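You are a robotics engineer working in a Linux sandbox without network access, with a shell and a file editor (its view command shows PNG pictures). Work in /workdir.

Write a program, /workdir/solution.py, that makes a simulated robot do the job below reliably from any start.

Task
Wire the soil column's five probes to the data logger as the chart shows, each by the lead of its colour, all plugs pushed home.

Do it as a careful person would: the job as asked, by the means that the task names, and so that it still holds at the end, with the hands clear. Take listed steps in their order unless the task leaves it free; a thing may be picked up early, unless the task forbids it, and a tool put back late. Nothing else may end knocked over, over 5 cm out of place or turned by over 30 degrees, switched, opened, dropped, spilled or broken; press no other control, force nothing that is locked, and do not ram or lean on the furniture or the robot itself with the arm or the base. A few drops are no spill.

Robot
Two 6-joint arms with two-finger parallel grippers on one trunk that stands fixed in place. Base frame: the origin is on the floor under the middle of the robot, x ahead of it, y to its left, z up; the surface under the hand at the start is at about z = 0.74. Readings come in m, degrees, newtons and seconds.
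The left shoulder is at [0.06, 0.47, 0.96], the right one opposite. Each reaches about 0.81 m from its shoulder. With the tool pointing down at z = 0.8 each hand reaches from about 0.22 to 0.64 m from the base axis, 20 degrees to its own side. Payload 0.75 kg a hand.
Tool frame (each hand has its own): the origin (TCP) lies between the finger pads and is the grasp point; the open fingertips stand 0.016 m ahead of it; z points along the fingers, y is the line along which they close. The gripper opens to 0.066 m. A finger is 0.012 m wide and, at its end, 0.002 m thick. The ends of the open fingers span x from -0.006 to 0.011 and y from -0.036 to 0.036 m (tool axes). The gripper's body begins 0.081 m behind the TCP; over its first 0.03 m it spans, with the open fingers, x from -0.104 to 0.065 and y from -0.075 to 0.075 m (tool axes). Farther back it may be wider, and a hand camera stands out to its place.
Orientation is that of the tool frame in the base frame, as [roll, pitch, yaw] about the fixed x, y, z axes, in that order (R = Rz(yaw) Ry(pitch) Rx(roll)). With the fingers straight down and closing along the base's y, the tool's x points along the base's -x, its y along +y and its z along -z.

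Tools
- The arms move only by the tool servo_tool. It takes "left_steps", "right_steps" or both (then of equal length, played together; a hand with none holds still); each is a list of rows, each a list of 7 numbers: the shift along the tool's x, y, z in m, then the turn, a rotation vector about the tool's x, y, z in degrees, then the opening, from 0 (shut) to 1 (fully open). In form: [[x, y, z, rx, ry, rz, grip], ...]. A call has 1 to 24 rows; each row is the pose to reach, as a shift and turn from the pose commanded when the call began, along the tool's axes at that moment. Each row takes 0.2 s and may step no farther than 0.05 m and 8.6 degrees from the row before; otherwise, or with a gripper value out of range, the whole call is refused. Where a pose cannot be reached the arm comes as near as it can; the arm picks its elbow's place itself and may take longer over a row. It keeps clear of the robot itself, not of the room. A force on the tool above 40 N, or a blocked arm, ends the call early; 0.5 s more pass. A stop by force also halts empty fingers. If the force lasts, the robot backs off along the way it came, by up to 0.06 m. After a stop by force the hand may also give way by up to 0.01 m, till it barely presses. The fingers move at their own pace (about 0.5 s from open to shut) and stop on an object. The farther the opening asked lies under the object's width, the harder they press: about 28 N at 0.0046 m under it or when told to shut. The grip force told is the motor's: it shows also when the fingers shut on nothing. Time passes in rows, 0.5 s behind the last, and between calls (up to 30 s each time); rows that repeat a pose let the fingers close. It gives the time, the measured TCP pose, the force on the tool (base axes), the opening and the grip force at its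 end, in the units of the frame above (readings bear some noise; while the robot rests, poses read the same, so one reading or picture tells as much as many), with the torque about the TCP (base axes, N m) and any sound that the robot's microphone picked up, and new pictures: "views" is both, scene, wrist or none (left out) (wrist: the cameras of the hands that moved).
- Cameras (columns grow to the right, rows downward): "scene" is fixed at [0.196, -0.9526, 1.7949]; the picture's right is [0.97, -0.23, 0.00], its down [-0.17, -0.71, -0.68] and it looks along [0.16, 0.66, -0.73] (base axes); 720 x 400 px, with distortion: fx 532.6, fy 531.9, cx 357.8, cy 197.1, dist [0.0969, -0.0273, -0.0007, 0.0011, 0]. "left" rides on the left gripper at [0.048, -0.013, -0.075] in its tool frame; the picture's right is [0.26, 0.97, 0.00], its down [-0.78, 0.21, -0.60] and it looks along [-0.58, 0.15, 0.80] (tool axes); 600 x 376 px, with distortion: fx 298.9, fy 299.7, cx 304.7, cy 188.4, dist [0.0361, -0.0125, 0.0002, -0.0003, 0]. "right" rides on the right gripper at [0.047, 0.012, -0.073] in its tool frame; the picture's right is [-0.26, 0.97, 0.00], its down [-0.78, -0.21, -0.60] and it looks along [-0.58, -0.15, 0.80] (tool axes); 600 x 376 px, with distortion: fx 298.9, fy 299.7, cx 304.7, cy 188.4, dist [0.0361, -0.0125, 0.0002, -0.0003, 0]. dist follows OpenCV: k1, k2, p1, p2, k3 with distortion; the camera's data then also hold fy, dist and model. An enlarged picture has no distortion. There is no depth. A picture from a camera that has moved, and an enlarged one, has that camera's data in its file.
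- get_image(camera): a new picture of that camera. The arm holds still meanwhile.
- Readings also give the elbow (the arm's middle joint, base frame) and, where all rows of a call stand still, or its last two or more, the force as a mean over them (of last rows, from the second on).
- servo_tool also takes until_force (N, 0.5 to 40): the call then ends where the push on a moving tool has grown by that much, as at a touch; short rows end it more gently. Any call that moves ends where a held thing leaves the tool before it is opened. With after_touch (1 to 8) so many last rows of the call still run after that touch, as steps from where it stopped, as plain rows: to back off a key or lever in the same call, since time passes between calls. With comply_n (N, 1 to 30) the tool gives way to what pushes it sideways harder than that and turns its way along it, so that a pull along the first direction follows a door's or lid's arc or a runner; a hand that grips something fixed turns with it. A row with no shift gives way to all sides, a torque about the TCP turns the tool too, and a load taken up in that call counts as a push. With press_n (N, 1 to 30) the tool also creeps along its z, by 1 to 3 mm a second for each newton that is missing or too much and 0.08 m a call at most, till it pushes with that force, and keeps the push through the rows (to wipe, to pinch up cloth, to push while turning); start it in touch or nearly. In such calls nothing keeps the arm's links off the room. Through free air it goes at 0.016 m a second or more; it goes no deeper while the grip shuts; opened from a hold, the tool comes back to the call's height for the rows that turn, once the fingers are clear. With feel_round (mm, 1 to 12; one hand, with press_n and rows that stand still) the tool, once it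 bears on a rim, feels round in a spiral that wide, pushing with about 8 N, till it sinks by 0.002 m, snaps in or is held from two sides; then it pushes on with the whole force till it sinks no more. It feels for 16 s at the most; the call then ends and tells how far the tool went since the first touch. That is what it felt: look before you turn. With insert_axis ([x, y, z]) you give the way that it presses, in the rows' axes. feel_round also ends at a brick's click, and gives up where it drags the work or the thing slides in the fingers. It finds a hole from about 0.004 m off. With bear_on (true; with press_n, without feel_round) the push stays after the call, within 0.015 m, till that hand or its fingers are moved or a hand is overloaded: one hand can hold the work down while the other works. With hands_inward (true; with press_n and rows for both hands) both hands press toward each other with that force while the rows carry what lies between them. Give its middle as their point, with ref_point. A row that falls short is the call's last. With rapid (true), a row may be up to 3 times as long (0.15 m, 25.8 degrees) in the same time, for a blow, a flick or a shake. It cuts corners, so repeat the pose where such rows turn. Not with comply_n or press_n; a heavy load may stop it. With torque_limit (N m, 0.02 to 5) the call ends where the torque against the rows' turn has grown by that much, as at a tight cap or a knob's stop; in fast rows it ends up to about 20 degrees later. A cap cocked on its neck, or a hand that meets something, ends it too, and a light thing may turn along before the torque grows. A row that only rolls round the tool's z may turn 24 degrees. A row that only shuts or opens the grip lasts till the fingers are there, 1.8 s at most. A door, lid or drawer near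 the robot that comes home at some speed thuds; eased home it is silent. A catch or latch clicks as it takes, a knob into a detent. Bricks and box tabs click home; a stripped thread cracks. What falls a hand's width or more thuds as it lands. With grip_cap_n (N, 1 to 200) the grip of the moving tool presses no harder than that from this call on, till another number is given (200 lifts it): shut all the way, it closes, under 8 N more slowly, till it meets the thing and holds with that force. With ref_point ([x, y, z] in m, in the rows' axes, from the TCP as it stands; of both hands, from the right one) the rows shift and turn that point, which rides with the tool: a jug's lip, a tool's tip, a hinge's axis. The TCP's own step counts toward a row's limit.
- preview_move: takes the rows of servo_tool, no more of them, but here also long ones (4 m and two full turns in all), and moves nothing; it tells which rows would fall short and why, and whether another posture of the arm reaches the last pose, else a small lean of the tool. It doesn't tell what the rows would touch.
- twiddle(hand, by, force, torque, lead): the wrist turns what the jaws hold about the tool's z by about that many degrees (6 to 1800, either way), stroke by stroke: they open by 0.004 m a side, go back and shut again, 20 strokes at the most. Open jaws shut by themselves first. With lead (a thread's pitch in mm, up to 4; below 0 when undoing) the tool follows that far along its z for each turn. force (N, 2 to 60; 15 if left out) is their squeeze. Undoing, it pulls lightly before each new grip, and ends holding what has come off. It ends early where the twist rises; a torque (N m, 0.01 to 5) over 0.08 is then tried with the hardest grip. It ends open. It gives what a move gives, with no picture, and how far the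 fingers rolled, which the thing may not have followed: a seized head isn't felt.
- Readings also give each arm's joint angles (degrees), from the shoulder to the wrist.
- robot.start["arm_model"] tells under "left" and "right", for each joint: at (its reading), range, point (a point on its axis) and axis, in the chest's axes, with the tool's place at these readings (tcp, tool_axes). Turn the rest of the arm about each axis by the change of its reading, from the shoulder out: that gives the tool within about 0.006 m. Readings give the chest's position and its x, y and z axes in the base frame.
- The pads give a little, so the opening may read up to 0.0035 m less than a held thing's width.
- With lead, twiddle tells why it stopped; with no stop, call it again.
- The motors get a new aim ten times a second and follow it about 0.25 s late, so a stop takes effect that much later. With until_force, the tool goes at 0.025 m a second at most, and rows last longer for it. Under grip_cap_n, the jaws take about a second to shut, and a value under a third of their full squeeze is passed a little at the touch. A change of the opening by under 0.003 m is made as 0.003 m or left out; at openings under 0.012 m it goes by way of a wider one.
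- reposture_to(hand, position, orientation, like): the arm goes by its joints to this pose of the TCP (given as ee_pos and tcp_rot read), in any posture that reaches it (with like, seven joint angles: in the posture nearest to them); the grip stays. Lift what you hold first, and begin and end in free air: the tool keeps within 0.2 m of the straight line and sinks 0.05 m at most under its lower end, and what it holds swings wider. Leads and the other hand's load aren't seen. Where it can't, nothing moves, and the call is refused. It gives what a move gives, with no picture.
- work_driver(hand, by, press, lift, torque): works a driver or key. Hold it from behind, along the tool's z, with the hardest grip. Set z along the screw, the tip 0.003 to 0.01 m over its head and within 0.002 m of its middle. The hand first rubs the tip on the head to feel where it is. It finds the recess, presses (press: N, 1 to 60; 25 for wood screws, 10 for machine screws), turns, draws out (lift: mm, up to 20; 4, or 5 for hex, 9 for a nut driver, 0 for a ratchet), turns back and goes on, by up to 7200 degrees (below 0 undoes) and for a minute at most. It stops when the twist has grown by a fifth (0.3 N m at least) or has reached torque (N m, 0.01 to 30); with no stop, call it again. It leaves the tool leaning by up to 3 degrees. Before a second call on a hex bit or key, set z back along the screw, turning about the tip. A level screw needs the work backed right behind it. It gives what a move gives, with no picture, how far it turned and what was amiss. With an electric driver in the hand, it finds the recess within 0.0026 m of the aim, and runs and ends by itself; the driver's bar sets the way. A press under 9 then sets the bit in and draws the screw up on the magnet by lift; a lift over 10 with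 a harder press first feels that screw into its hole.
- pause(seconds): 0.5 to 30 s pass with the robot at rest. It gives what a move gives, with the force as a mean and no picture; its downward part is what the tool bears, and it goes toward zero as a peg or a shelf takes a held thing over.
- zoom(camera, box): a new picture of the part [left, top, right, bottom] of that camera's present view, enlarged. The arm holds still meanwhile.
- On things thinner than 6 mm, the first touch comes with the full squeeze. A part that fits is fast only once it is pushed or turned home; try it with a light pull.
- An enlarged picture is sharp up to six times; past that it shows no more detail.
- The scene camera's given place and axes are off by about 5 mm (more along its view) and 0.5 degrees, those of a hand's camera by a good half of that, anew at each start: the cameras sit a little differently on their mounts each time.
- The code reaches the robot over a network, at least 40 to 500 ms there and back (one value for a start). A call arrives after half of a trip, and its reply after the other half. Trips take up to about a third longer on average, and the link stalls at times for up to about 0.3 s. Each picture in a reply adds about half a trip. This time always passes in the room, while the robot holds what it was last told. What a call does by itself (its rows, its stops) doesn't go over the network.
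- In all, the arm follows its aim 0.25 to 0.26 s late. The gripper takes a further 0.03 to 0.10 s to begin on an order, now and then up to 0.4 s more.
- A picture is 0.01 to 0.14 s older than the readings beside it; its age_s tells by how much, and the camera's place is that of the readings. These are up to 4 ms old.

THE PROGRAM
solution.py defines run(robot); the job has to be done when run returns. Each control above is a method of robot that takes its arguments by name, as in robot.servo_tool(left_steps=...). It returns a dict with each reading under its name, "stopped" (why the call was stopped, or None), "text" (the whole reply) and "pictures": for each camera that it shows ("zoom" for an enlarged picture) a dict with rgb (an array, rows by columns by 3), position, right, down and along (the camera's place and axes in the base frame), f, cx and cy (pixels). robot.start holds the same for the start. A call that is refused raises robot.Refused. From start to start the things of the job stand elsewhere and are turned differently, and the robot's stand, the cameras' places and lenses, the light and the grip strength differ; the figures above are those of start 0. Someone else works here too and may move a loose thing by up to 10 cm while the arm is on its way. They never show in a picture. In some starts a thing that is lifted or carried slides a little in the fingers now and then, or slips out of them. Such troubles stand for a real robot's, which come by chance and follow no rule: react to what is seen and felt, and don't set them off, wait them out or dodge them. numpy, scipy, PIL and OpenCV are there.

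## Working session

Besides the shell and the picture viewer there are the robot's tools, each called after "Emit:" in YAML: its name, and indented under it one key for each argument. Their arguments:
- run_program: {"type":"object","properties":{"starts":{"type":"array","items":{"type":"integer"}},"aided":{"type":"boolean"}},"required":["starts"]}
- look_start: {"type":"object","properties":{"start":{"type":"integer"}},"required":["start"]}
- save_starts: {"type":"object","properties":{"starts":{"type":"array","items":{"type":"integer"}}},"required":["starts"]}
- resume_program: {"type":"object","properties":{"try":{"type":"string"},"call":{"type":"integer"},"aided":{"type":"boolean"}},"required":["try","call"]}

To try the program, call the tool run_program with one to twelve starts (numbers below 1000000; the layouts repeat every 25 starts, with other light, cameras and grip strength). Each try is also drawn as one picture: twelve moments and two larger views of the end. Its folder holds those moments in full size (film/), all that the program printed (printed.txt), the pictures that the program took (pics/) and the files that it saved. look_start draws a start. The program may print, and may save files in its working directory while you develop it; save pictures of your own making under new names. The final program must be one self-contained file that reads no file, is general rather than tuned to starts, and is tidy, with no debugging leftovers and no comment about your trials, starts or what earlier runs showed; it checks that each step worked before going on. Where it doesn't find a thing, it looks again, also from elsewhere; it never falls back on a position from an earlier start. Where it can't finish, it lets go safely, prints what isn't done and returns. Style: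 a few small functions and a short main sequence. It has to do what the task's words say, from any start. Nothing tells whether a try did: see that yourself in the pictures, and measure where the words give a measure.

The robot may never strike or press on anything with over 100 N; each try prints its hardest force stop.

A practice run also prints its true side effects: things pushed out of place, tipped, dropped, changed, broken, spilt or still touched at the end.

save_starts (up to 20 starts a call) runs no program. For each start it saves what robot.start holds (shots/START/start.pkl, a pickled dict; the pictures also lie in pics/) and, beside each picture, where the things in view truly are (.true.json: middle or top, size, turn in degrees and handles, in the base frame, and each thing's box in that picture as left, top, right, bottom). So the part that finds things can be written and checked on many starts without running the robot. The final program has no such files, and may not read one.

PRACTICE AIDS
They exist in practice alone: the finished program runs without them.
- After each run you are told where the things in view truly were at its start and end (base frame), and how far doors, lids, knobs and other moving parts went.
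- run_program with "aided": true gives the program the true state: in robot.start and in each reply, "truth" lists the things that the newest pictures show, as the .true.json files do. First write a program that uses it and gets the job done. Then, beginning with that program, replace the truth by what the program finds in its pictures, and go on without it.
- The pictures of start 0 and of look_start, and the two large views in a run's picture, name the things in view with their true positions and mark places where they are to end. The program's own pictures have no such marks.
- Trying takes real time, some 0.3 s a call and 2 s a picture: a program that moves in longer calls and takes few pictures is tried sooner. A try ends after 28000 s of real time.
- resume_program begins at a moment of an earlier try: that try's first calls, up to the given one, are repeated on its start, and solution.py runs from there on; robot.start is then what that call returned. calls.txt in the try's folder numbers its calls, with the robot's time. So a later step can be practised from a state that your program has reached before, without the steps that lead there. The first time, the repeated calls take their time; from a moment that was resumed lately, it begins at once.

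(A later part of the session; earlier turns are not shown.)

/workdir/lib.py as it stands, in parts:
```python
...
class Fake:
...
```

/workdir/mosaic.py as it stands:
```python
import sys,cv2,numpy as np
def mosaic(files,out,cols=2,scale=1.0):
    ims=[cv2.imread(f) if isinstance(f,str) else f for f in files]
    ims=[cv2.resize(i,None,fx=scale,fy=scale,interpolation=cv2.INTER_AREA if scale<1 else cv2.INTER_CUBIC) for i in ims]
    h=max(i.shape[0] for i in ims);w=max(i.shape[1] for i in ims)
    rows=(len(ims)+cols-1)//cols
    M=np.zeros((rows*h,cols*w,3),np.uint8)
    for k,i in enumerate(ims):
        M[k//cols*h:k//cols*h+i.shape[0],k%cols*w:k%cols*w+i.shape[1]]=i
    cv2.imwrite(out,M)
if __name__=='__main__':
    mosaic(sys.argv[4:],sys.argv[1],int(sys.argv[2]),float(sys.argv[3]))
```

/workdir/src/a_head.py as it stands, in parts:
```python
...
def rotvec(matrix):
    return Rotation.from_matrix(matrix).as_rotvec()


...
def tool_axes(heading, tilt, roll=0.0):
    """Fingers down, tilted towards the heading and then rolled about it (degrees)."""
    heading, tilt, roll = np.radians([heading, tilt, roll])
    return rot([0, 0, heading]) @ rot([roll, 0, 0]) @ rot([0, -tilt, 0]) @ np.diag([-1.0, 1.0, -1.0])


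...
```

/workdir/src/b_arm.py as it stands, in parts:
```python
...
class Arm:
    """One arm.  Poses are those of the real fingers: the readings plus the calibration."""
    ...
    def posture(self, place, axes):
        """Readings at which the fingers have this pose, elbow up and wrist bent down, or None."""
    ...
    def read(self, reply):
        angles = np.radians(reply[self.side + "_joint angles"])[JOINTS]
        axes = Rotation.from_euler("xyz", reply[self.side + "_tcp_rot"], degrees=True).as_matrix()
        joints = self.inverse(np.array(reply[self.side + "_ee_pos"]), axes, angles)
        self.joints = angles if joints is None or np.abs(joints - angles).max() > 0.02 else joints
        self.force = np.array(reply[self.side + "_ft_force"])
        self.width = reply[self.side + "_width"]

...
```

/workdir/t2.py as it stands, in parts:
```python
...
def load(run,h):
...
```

```bash
cd /workdir && grep -E "push|==|tip|TROUBLE|held|roll" runs/018_start1/out.txt | awk '/push/{printf "%s@%s/%s%s ", $3, gensub(/.*\[ *([-0-9.]+) +([-0-9.]+) +([-0-9.]+) *\] \[.*/,"\\1,\\3",1), "", (/snap/?"SNAP":""); p=1; next} {if(p)print ""; p=0; print}' | sed -e 's/\.0@/@/g' -e 's/\/ / /g' | cut -c1-330
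```

```text
== left yellow 73 [0.4885 0.3241 0.7463] 93
  roll 0
   held [-0.4  0.6 16.1] tilt 15.6 yaw -0.3 0.72
   held [-0.6  0.3 16.3] tilt 15.6 yaw -0.4 0.73
   held [-0.3  0.1 15.8] tilt 15.4 yaw -0.5 0.69
   tip [-1.1  0.8 -2. ]
3@-0.2,-1.7 5@2.2,0.2 5@2.9,0. 7@3.3,-0.5 9@5.3,-1.2 9@6.4,-1.1 12@7.9,-0.9 12@10.,-0.9 12@11.1,-0.8 15@11.4,-0.6 18@11.7,-0.7 21@11.9,-0.7 24@12.4,-0.9 27@12.9,-0.8 30@13.7,-0.8 
   held [-0.5  0.2 15.5] tilt 7.8 yaw -0.2 0.7
   held [-0.6  0.3 15.6] tilt 7.3 yaw -0.1 0.75
   held [-0.8  0.3 15.6] tilt 7.0 yaw -0.2 0.72
   tip [ 0.2 -0.3  1.2]
3@2.2,0.8 3@3.4,-0.8 5@5.5,-2.1 5@6.2,-1.8 8@7.,-1.9 11@9.4,-1.5 11@10.7,-1.6 11@11.2,-1.6 14@11.4,-1.6 17@11.6,-1.6 20@12.2,-2. 23@12.4,-2. 26@12.6,-2. 29@13.7,-2.1 32@16.8,-1.4/SNAP 
== left blue 180 [0.4265 0.2842 0.7467] 92
  roll -10
   held [ 1.4  0.3 11.1] tilt 13.6 yaw 0.3 0.55
   held [ 1.5  0.4 11.2] tilt 14.9 yaw 0.4 0.66
   held [ 1.4  0.5 10.9] tilt 15.2 yaw 0.6 0.59
   tip [-0.6  0.  -0.4]
3@1.6,-0.5 3@3.7,-1.2 3@5.,-1.5 3@5.5,-1.4 6@6.4,-1.5 9@7.1,-1.5 12@9.5,-1. 12@10.8,-1.3 12@11.2,-1.4 15@11.7,-1.5 18@12.1,-1.5 21@12.7,-1.4 24@13.1,-1.5 27@16.7,-1.5/SNAP 
== left red 244 [0.3699 0.2948 0.7464] 90
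  roll 0
   held [-1.9  0.9 13. ] tilt 13.8 yaw 0.1 0.73
   held [-1.5  0.6 13. ] tilt 13.9 yaw 0.0 0.7
   held [-2.   0.5 12.9] tilt 13.8 yaw 0.0 0.73
   tip [-1.2  1.  -0.7]
3@0.8,0.8 3@2.2,0.2 3@3.3,0.4 5@3.4,0.3 7@3.7,-0.1 9@4.,-0.3 11@4.1,-0.3 
   held [-1.5  0.8 13.2] tilt 13.7 yaw 0.2 0.7
   held [-1.5  0.3 12.8] tilt 14.2 yaw 0.1 0.73
   held [-1.6  0.4 12.8] tilt 13.9 yaw 0.1 0.72
   tip [ 0.2  0.6 -0. ]
3@1.9,1.3 3@2.9,1.6 5@3.7,-0.2 7@4.,-0.4 9@4.4,-1.1 11@6.2,-0.8 11@7.1,-0.4 14@9.8,-0.2 14@10.1,-0.3 17@10.2,-0.4 20@10.4,-0.3 23@10.8,-0.3 26@11.,-0.4 29@11.8,-0.4 32@12.3,-0.5 
   held [-0.7  0.5 12.6] tilt 10.9 yaw 0.3 0.69
   held [-0.7  0.3 12. ] tilt 11.3 yaw 0.2 0.72
   held [-0.3  0.7 12.4] tilt 11.2 yaw 0.2 0.69
   tip [-1.5  1.  -0.5]
3@1.9,1.2 3@3.6,-0.8 3@5.2,-1.6 3@5.7,-1.6 6@6.1,-1.5 9@8.3,-1.5 9@10.1,-1.4 9@10.6,-1.5 12@11.3,-1.7 15@11.9,-1.6 18@12.2,-1.6 21@15.3,-1.3/SNAP 
== left white 382 [0.3133 0.2889 0.7465] 90
  roll -25
   held [ 0.7  0.2 10.6] tilt 15.0 yaw 0.7 0.62
   held [ 0.8  0.  11.1] tilt 14.9 yaw 0.5 0.66
   held [ 0.6 -0.  10.7] tilt 14.4 yaw 0.4 0.61
   tip [ 1.3 -0.4  0. ]
3@3.3,0.2 3@4.,-0.4 5@5.7,-0.7 5@6.2,-0.8 8@7.2,-1. 11@9.6,-1. 11@10.1,-1.1 14@10.5,-0.9 17@11.4,-1. 20@12.1,-1. 23@14.3,-0.9 23@16.7,-1.1/SNAP 
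== left green 450 [0.2916 0.4266 0.7467] 91
  roll 0
   held [-0.   0.6 11.6] tilt 14.5 yaw 0.6 0.69
   held [ 0.2  0.1 10.9] tilt 15.2 yaw 0.5 0.75
   held [-0.   0.3 10.9] tilt 15.1 yaw 0.4 0.77
   tip [ 1.7 -0.4  0.4]
3@3.6,-0.8 3@4.9,-1.5 3@5.7,-1.5 6@6.2,-1.5 9@7.4,-1.7 12@9.4,-1.4 12@10.6,-1.7 15@11.2,-1.8 18@11.6,-1.7 21@12.1,-1.8 24@12.8,-1.8 27@16.5,-1.5/SNAP 
== right yellow 574 [ 0.4962 -0.3951  0.7462] -86
  roll 5
   held [ 0.6  0.5 15.9] tilt 9.6 yaw -0.5 0.72
   held [ 0.5  0.4 16.5] tilt 9.1 yaw -0.4 0.72
   held [ 0.4  0.3 16.6] tilt 8.9 yaw -0.1 0.72
   tip [ 0.4  0.  -0.7]
3@2.6,-0.1 3@3.7,-1. 5@4.6,-1.3 7@5.8,-1. 7@6.2,-1.1 10@8.9,-0.9 10@10.3,-1.3 10@10.5,-1.3 13@11.,-1.2 16@11.2,-1.3 19@11.4,-1.2 22@11.8,-1.4 25@14.4,-1./SNAP 
== right blue 634 [ 0.437  -0.4515  0.7464] -90
  roll 0
   held [-0.4  0.1 11.4] tilt 15.4 yaw -1.0 0.78
   held [-0.3  0.4 11.1] tilt 15.9 yaw -0.8 0.77
   held [-0.6  0.4 10.9] tilt 16.0 yaw -0.7 0.78
   tip [ 0.1 -1.  -0.7]
3@2.4,0.4 3@3.3,-0.6 5@4.7,-0.8 5@5.5,-1.2 8@6.2,-1.2 11@8.3,-1. 11@9.9,-1.3 11@10.2,-1.3 14@10.9,-1.2 17@11.1,-1.2 20@12.,-1.1 23@14.7,-0.6/SNAP 
== right red 686 [ 0.3508 -0.3284  0.7462] -89
  roll 0
   held [ 0.4  0.4 14.2] tilt 14.3 yaw -0.7 0.77
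   held [ 0.6  0.5 14.1] tilt 14.9 yaw -0.6 0.75
   held [ 0.6  0.3 14.4] tilt 14.8 yaw -0.5 0.7
   tip [ 0.2 -0.  -1.1]
3@2.6,0.2 3@4.2,-1.3 3@5.,-1.2 5@6.,-1.2 8@6.8,-1.3 11@8.2,-1.2 11@9.6,-1.4 11@9.9,-1.4 14@10.3,-1. 17@10.6,-1. 20@11.5,-1.1 23@12.1,-1.3 26@15.4,-1.2/SNAP 
== right white 743 [ 0.2903 -0.4926  0.7463] -106
  roll 0
   held [-2.8  0.1 12.8] tilt 12.9 yaw -0.4 0.58
   held [-2.4  0.3 12.1] tilt 13.4 yaw -0.2 0.53
   held [-2.4  0.5 10.4] tilt 10.7 yaw -0.4 0.39
   tip [-0.3  0.3  0.3]
3@1.9,0.7 3@2.9,-0.3 5@4.9,-0.8 5@5.9,-0.8 8@6.1,-0.7 11@6.9,-0.6 14@9.7,-0.4 14@10.,-0.4 17@10.1,-0.6 20@10.4,-0.6 23@10.9,-0.6 26@11.2,-0.6 29@11.8,-0.8 32@12.1,-0.8 
   held [-2.3  0.1 11.7] tilt 9.8 yaw -0.3 0.58
   held [-2.2  0.4 11.1] tilt 8.8 yaw -0.2 0.48
   held [-2.1  0.4 10.7] tilt 9.6 yaw -0.2 0.42
   tip [-1.8 -0.9 -1.7]
3@-0.8,-1.3 5@2.3,0.5 5@4.3,-0.8 5@5.1,-0.9 8@6.,-0.7 11@8.5,-0.7 11@9.9,-0.8 11@10.5,-0.9 14@10.7,-0.8 17@11.1,-1. 20@11.9,-0.8 23@14.2,-0.8 23@15.9,-0.9/SNAP 
== right green 833 [ 0.2812 -0.3065  0.7463] -89
  roll 0
   held [-1.3  0.3 11.6] tilt 14.2 yaw -0.6 0.78
   held [-1.2  0.5 10.9] tilt 15.2 yaw -0.6 0.78
   held [-0.8  0.7 10.8] tilt 15.1 yaw -0.5 0.78
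   tip [-0.6 -0.8 -2.3]
3@2.1,-0.9 3@2.8,-1. 5@3.6,-0.8 7@5.3,-1. 7@5.8,-0.9 10@7.5,-0.8 10@9.3,-1. 10@10.2,-1. 13@11.2,-1.2 16@11.6,-1.2 19@14.4,-0.8/SNAP 
```

```bash
cd /workdir && cat > t25.py <<'E'
from lib import *
import re,sys
for run in ('runs/018_start1','runs/018_start19'):
    L=pickle.load(open(run+'/log.pkl','rb'))
    lines=open(run+'/out.txt').read().split('\n')
    groups=[];side=None
    for l in lines:
        if l.startswith('=='): side,col=l.split()[1:3]
        if l.strip().startswith('tip'): groups.append((side,col,[]))
        if l.strip().startswith('push'):
            n=int(l.split()[1]);f=float(l.split()[2]);t=np.array(re.search(r'\[(.*?)\]',l).group(1).split(),float)
            groups[-1][2].append((n,f,t,'snap' in l))
    for side,col,g in groups:
        R=lambda n:Rotation.from_euler('xyz',L[n][2][side+'_tcp_rot'],degrees=True).as_matrix()
        R0=R(g[0][0]-1)
        s=''
        for n,f,t,snap in g:
            if f>=11 and t[0]<13.8: last=(f,t,np.degrees(rotvec(R(n)@R0.T)),L[n][2][side+'_ft_force'],L[n][2][side+'_torque'],L[n][2][side+'_grip_force'])
        print(side[0],col[:3],'OK ' if g[-1][3] else 'BAD',last[0],last[1],last[2].round(1),last[3],last[4],last[5])
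    del L
E
python3 t25.py
```

```text
l yel BAD 30.0 [13.7 -0.4 -0.8] [-0.6  0.5  0.6] [-25.9, 5.5, -3.9] [0.19, 0.46, 0.01] 32.9
l yel OK  29.0 [13.7 -0.3 -2.1] [-0.   0.7  0.5] [-23.8, 5.7, -2.4] [0.24, 0.83, 0.08] 33.1
l blu OK  24.0 [13.1 -0.2 -1.5] [0.2 0.5 0.3] [-27.2, 12.5, 1.1] [-0.04, 0.03, 0.12] 32.9
l red BAD 11.0 [ 4.1  0.1 -0.3] [-0.5  0.3 -0.1] [-13.4, 2.1, -0.3] [-0.05, 0.1, 0.05] 33.2
l red BAD 32.0 [12.3 -0.1 -0.5] [-0.4  0.4  0.7] [-36.9, 7.9, 0.5] [-0.05, 0.04, 0.08] 33.0
l red OK  18.0 [12.2 -0.1 -1.6] [-0.   0.4  0.3] [-21.6, 3.9, 0.9] [0.11, 0.29, 0.08] 33.1
l whi OK  20.0 [12.1 -0.6 -1. ] [ 0.   0.4 -0.3] [-26.8, 13.3, 1.8] [-0.04, -0.02, 0.09] 33.4
l gre OK  24.0 [12.8 -0.2 -1.8] [-0.1  0.9  0.4] [-24.3, 10.9, 1.5] [0.19, 0.29, 0.15] 33.2
r yel OK  22.0 [11.8  0.1 -1.4] [ 0.2  0.7 -0.2] [-17.3, -4.2, 2.2] [-0.27, 0.45, -0.08] 33.2
r blu OK  20.0 [12.  -0.4 -1.1] [ 0.4  0.6 -0.6] [-23.3, -4.6, -0.4] [0.03, 0.0, -0.05] 33.5
r red OK  23.0 [12.1 -0.1 -1.3] [ 0.5  0.4 -0.1] [-23.2, -9.4, 0.2] [0.11, 0.07, -0.15] 33.2
r whi BAD 32.0 [12.1 -0.1 -0.8] [ 0.2  0.5 -1. ] [-32.6, -10.6, 0.2] [0.02, 0.04, -0.08] 33.1
r whi OK  20.0 [11.9 -0.2 -0.8] [ 0.5  0.2 -0.9] [-20.5, -6.0, 1.4] [-0.11, 0.45, -0.16] 32.5
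r gre OK  16.0 [11.6 -0.1 -1.2] [ 0.   0.2 -0.3] [-22.1, -4.9, 2.6] [0.06, 0.1, -0.11] 33.4
l yel OK  26.0 [12.9  0.1 -1. ] [-0.1  0.2 -0.2] [-26.9, 4.1, -4.1] [-0.07, 0.05, 0.02] 32.9
l red OK  18.0 [12.7  0.3 -1.2] [-0.6  0.2  0.2] [-25.8, 2.5, 0.6] [-0.05, -0.01, 0.11] 33.2
l gre OK  17.0 [11.6 -0.1 -1.2] [-0.3 -0.1  0. ] [-22.6, 5.2, 2.4] [0.08, 0.29, 0.08] 32.6
l blu OK  27.0 [12.  -0.3 -1.1] [-0.2  0.8  0.2] [-26.5, 7.8, -2.3] [-0.01, 0.29, 0.06] 32.8
l whi OK  14.0 [12.1 -0.5 -1.2] [0.2 0.  0.2] [-22.6, 8.6, 4.1] [0.0, 0.09, 0.07] 33.3
r yel OK  20.0 [11.9  1.3 -1. ] [-0.6  0.4 -0.1] [-14.4, -4.2, 0.4] [-0.23, 0.4, 0.11] 33.0
r blu BAD 32.0 [10.8  1.4  0.1] [0.5 0.1 0.1] [-29.9, -7.1, 0.7] [-0.16, 0.47, -0.01] 33.0
r blu BAD 31.0 [9.6 0.4 0.2] [ 0.   1.  -0.4] [-6.1, -2.8, -0.4] [0.01, -0.25, -0.04] 33.5
r red OK  21.0 [11.8  0.9 -1.5] [-0.4  0.2  0.2] [-18.5, -6.2, 0.2] [-0.08, 0.48, 0.19] 32.1
r whi OK  21.0 [13.1  0.5 -0.7] [ 0.1 -0.   0. ] [-19.6, -5.0, -1.8] [0.0, 0.15, 0.01] 33.3
r gre OK  19.0 [13.2  0.5 -0.8] [-0.1  0.4  0.6] [-20.1, -4.6, -1.0] [0.04, 0.18, -0.01] 33.5
r blu OK  21.0 [11.3  0.5 -1. ] [ 0.   0.3 -0.7] [-26.2, -7.3, 0.0] [0.08, -0.02, -0.03] 32.9
```

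```bash
cd /workdir && cat > t26.py <<'E'
from lib import *
L=pickle.load(open('runs/018_start19/log.pkl','rb'))
print(json.dumps(L[718][2]['truth'])[:1800])
E
python3 t26.py
```

```text
[{"name": "red lead", "centre": [0.442, 0.132, 0.752], "corners": [[0.439, -0.202, 0.747], [0.439, -0.202, 0.747], [0.552, 0.42, 0.795], [0.517, 0.409, 0.79]], "top_z": 0.796}, {"name": "red plug", "centre": [0.577, 0.42, 0.795], "size": [0.014, 0.014, 0.054], "yaw": 82.0, "tilt": 90, "foot_top_z": [0.788, 0.802]}, {"name": "red plug", "centre": [0.441, -0.227, 0.747], "size": [0.014, 0.014, 0.054], "yaw": -176.0, "tilt": 90, "foot_top_z": [0.739, 0.755]}, {"name": "yellow lead", "centre": [0.443, 0.111, 0.758], "corners": [[0.456, 0.312, 0.754], [0.407, -0.071, 0.749], [0.552, -0.051, 0.795], [0.552, 0.35, 0.795]], "top_z": 0.796}, {"name": "yellow plug", "centre": [0.577, 0.35, 0.795], "size": [0.014, 0.014, 0.054], "yaw": 89.0, "tilt": 90, "foot_top_z": [0.786, 0.803]}, {"name": "yellow plug", "centre": [0.577, -0.05, 0.795], "size": [0.014, 0.014, 0.054], "yaw": -89.0, "tilt": 90, "foot_top_z": [0.785, 0.805]}, {"name": "green lead", "centre": [0.365, 0.126, 0.75], "corners": [[0.332, -0.182, 0.747], [0.332, -0.182, 0.747], [0.551, 0.28, 0.795], [0.407, 0.307, 0.748]], "top_z": 0.796}, {"name": "green plug", "centre": [0.576, 0.28, 0.795], "size": [0.014, 0.014, 0.054], "yaw": -59.0, "tilt": 90, "foot_top_z": [0.788, 0.802]}, {"name": "green plug", "centre": [0.332, -0.207, 0.747], "size": [0.014, 0.014, 0.054], "yaw": 178.0, "tilt": 90, "foot_top_z": [0.74, 0.754]}, {"name": "blue lead", "centre": [0.44, 0.024, 0.76], "corners": [[0.432, 0.234, 0.748], [0.467, -0.189, 0.775], [0.545, -0.231, 0.799], [0.552, 0.21, 0.795]], "top_z": 0.801}, {"name": "blue plug", "centre": [0.577, 0.21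, 0.795], "size": [0.014, 0.014, 0.054], "yaw": -90.0, "tilt": 90, "foot_top_z": [0.785, 0.805]}, {"name": "blue plug", "centre": [0.57, -0.23, 0.797], "size": [0.014, 0.014, 0.054], "ya
```

```bash
cd /workdir && cat > t26.py <<'E'
from lib import *
def show(L,lo,hi,name,sign):
    s=''
    for n in range(lo,hi+1):
        ts=[t for t in L[n][2].get('truth',[]) if t['name']==name+' plug' and t['centre'][2]>0.77 and (t['centre'][1]>0.1)==(sign>0)]
        for t in ts[:1]: s+='%d:%d,%d,t%s '%(n,t['centre'][0]*1000%100,t['centre'][2]*1000,t['tilt'])
    print(name,s)
L=pickle.load(open('runs/018_start19/log.pkl','rb'))
show(L,711,727,'blue',-1);show(L,752,766,'blue',-1);show(L,831,845,'red',-1);show(L,896,909,'white',-1);show(L,156,172,'yellow',1)
E
python3 t26.py
```

```text
blue 711:60,795,t89 712:62,796,t89 713:64,797,t89 714:65,796,t89 715:66,796,t89 716:67,796,t88 717:68,796,t88 718:70,797,t86 719:70,797,t86 720:70,797,t86 721:70,797,t86 722:70,797,t86 723:71,797,t86 724:71,797,t86 725:71,797,t86 726:71,797,t86 727:71,795,t91 
blue 752:63,797,t89 753:63,797,t89 754:64,797,t88 755:66,796,t88 756:67,796,t88 757:68,796,t88 758:70,797,t86 759:70,797,t86 760:70,797,t86 761:70,797,t86 762:70,797,t86 763:70,797,t86 764:71,797,t86 765:71,796,t86 766:70,795,t91 
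red 831:61,794,t91 832:63,794,t91 833:64,795,t91 834:64,795,t91 835:65,795,t91 836:66,795,t90 837:67,795,t90 838:68,795,t90 839:70,796,t87 840:71,796,t88 841:72,795,t89 842:73,794,t92 843:73,794,t92 844:77,795,t89 845:77,795,t89 
white 896:62,794,t91 897:64,795,t91 898:64,795,t91 899:65,795,t91 900:66,795,t91 901:67,795,t91 902:68,795,t91 903:70,795,t91 904:70,795,t91 905:71,795,t91 906:73,795,t91 907:75,795,t91 908:77,795,t91 909:77,795,t91 
yellow 156:60,796,t90 157:61,797,t90 158:63,798,t90 159:64,797,t89 160:64,796,t89 161:64,796,t89 162:66,795,t89 163:67,795,t89 164:68,795,t89 165:70,796,t89 166:70,796,t89 167:71,796,t89 168:72,796,t89 169:72,796,t89 170:73,796,t88 171:77,796,t88 172:77,796,t88 
```

```bash
cd /workdir && cat > t27.py <<'E'
from lib import *
L=pickle.load(open('runs/018_start19/log.pkl','rb'))
ims=[];snap=False
for i,(n,k,o) in enumerate(L):
    if 'snap' in o.get('text',''): snap=True
    if snap and n=='zoom':
        snap=False;ims.append(np.ascontiguousarray(o['pictures']['zoom']['rgb'][...,::-1]))
print(ims[0].shape)
mosaic(ims,'v/a.png',4,0.5)
E
python3 t27.py
```

```text
(377, 600, 3)
```

View /workdir/v/a.png

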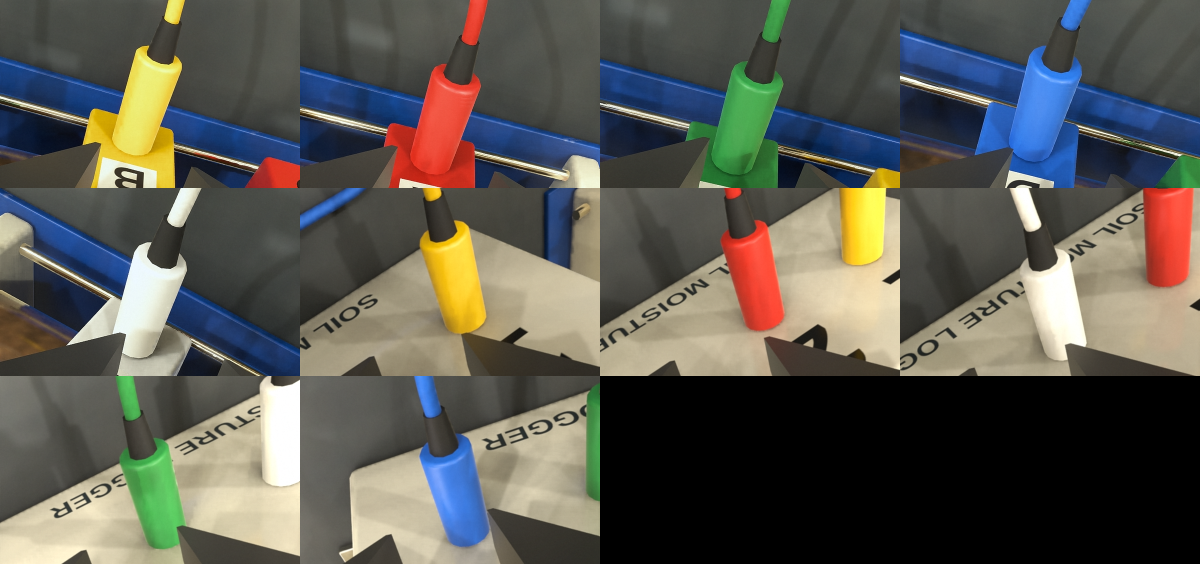

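```bash
cd /workdir && cat > t28.py <<'E'
from lib import *
S=pickle.load(open(glob.glob('shots/*/start.pkl')[0],'rb'))
for side in ('left','right'):
    a=Arm(Fake(S),side)
    print(side,np.degrees(a.limits).round().tolist())
    for x in (0.22,0.3,0.42,0.55):
        for y in (-0.1,0.05,0.2,0.4,0.6):
            s=''
            for h in range(-180,180,15):
                ax=tool_axes(h*a.sign,15)
                s+='#' if all(a.posture(np.array([x,y*a.sign,z]),ax) is not None for z in (0.75,0.82)) else '.'
            print(x,y,s[:12],s[12:]) if side=='left' else print(s[:12],s[12:],end=' | ' if y<0.6 else '\n')
E
python3 t28.py
```

```text
left [[-175.0, 175.0], [-104.0, 70.0], [2.0, 178.0], [-175.0, 175.0], [-105.0, 126.0], [-175.0, 175.0]]
0.22 -0.1 ..########## #...........
0.22 0.05 ############ #######..###
0.22 0.2 ########.### ########.###
0.22 0.4 #########... .#########..
0.22 0.6 ##..######## ###.########
0.3 -0.1 ....######## ............
0.3 0.05 ############ ########.###
0.3 0.2 ############ #########.##
0.3 0.4 ##########.. .#########..
0.3 0.6 #..######### #...########
0.42 -0.1 ............ ............
0.42 0.05 ############ ######......
0.42 0.2 ############ #########..#
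0.42 0.4 .########### ###########.
0.42 0.6 #..######### ############
0.55 -0.1 ............ ............
0.55 0.05 ............ ............
0.55 0.2 ..########## #######.....
0.55 0.4 .########### ###########.
0.55 0.6 #.########## ############
right [[-175.0, 175.0], [-104.0, 70.0], [2.0, 178.0], [-175.0, 175.0], [-105.0, 126.0], [-175.0, 175.0]]
..########## #........... | ############ #######..### | ########.### ########.### | #########... .#########.. | ##..######## ###.########
.....####### ............ | ############ ########.### | ############ #########.## | ##########.. .#########.. | #..######### #...########
............ ............ | ############ ######...... | ############ #########..# | .########### ###########. | #..######### ############
............ ............ | ............ ............ | ..########## #######..... | .########### ###########. | #.########## ############
```

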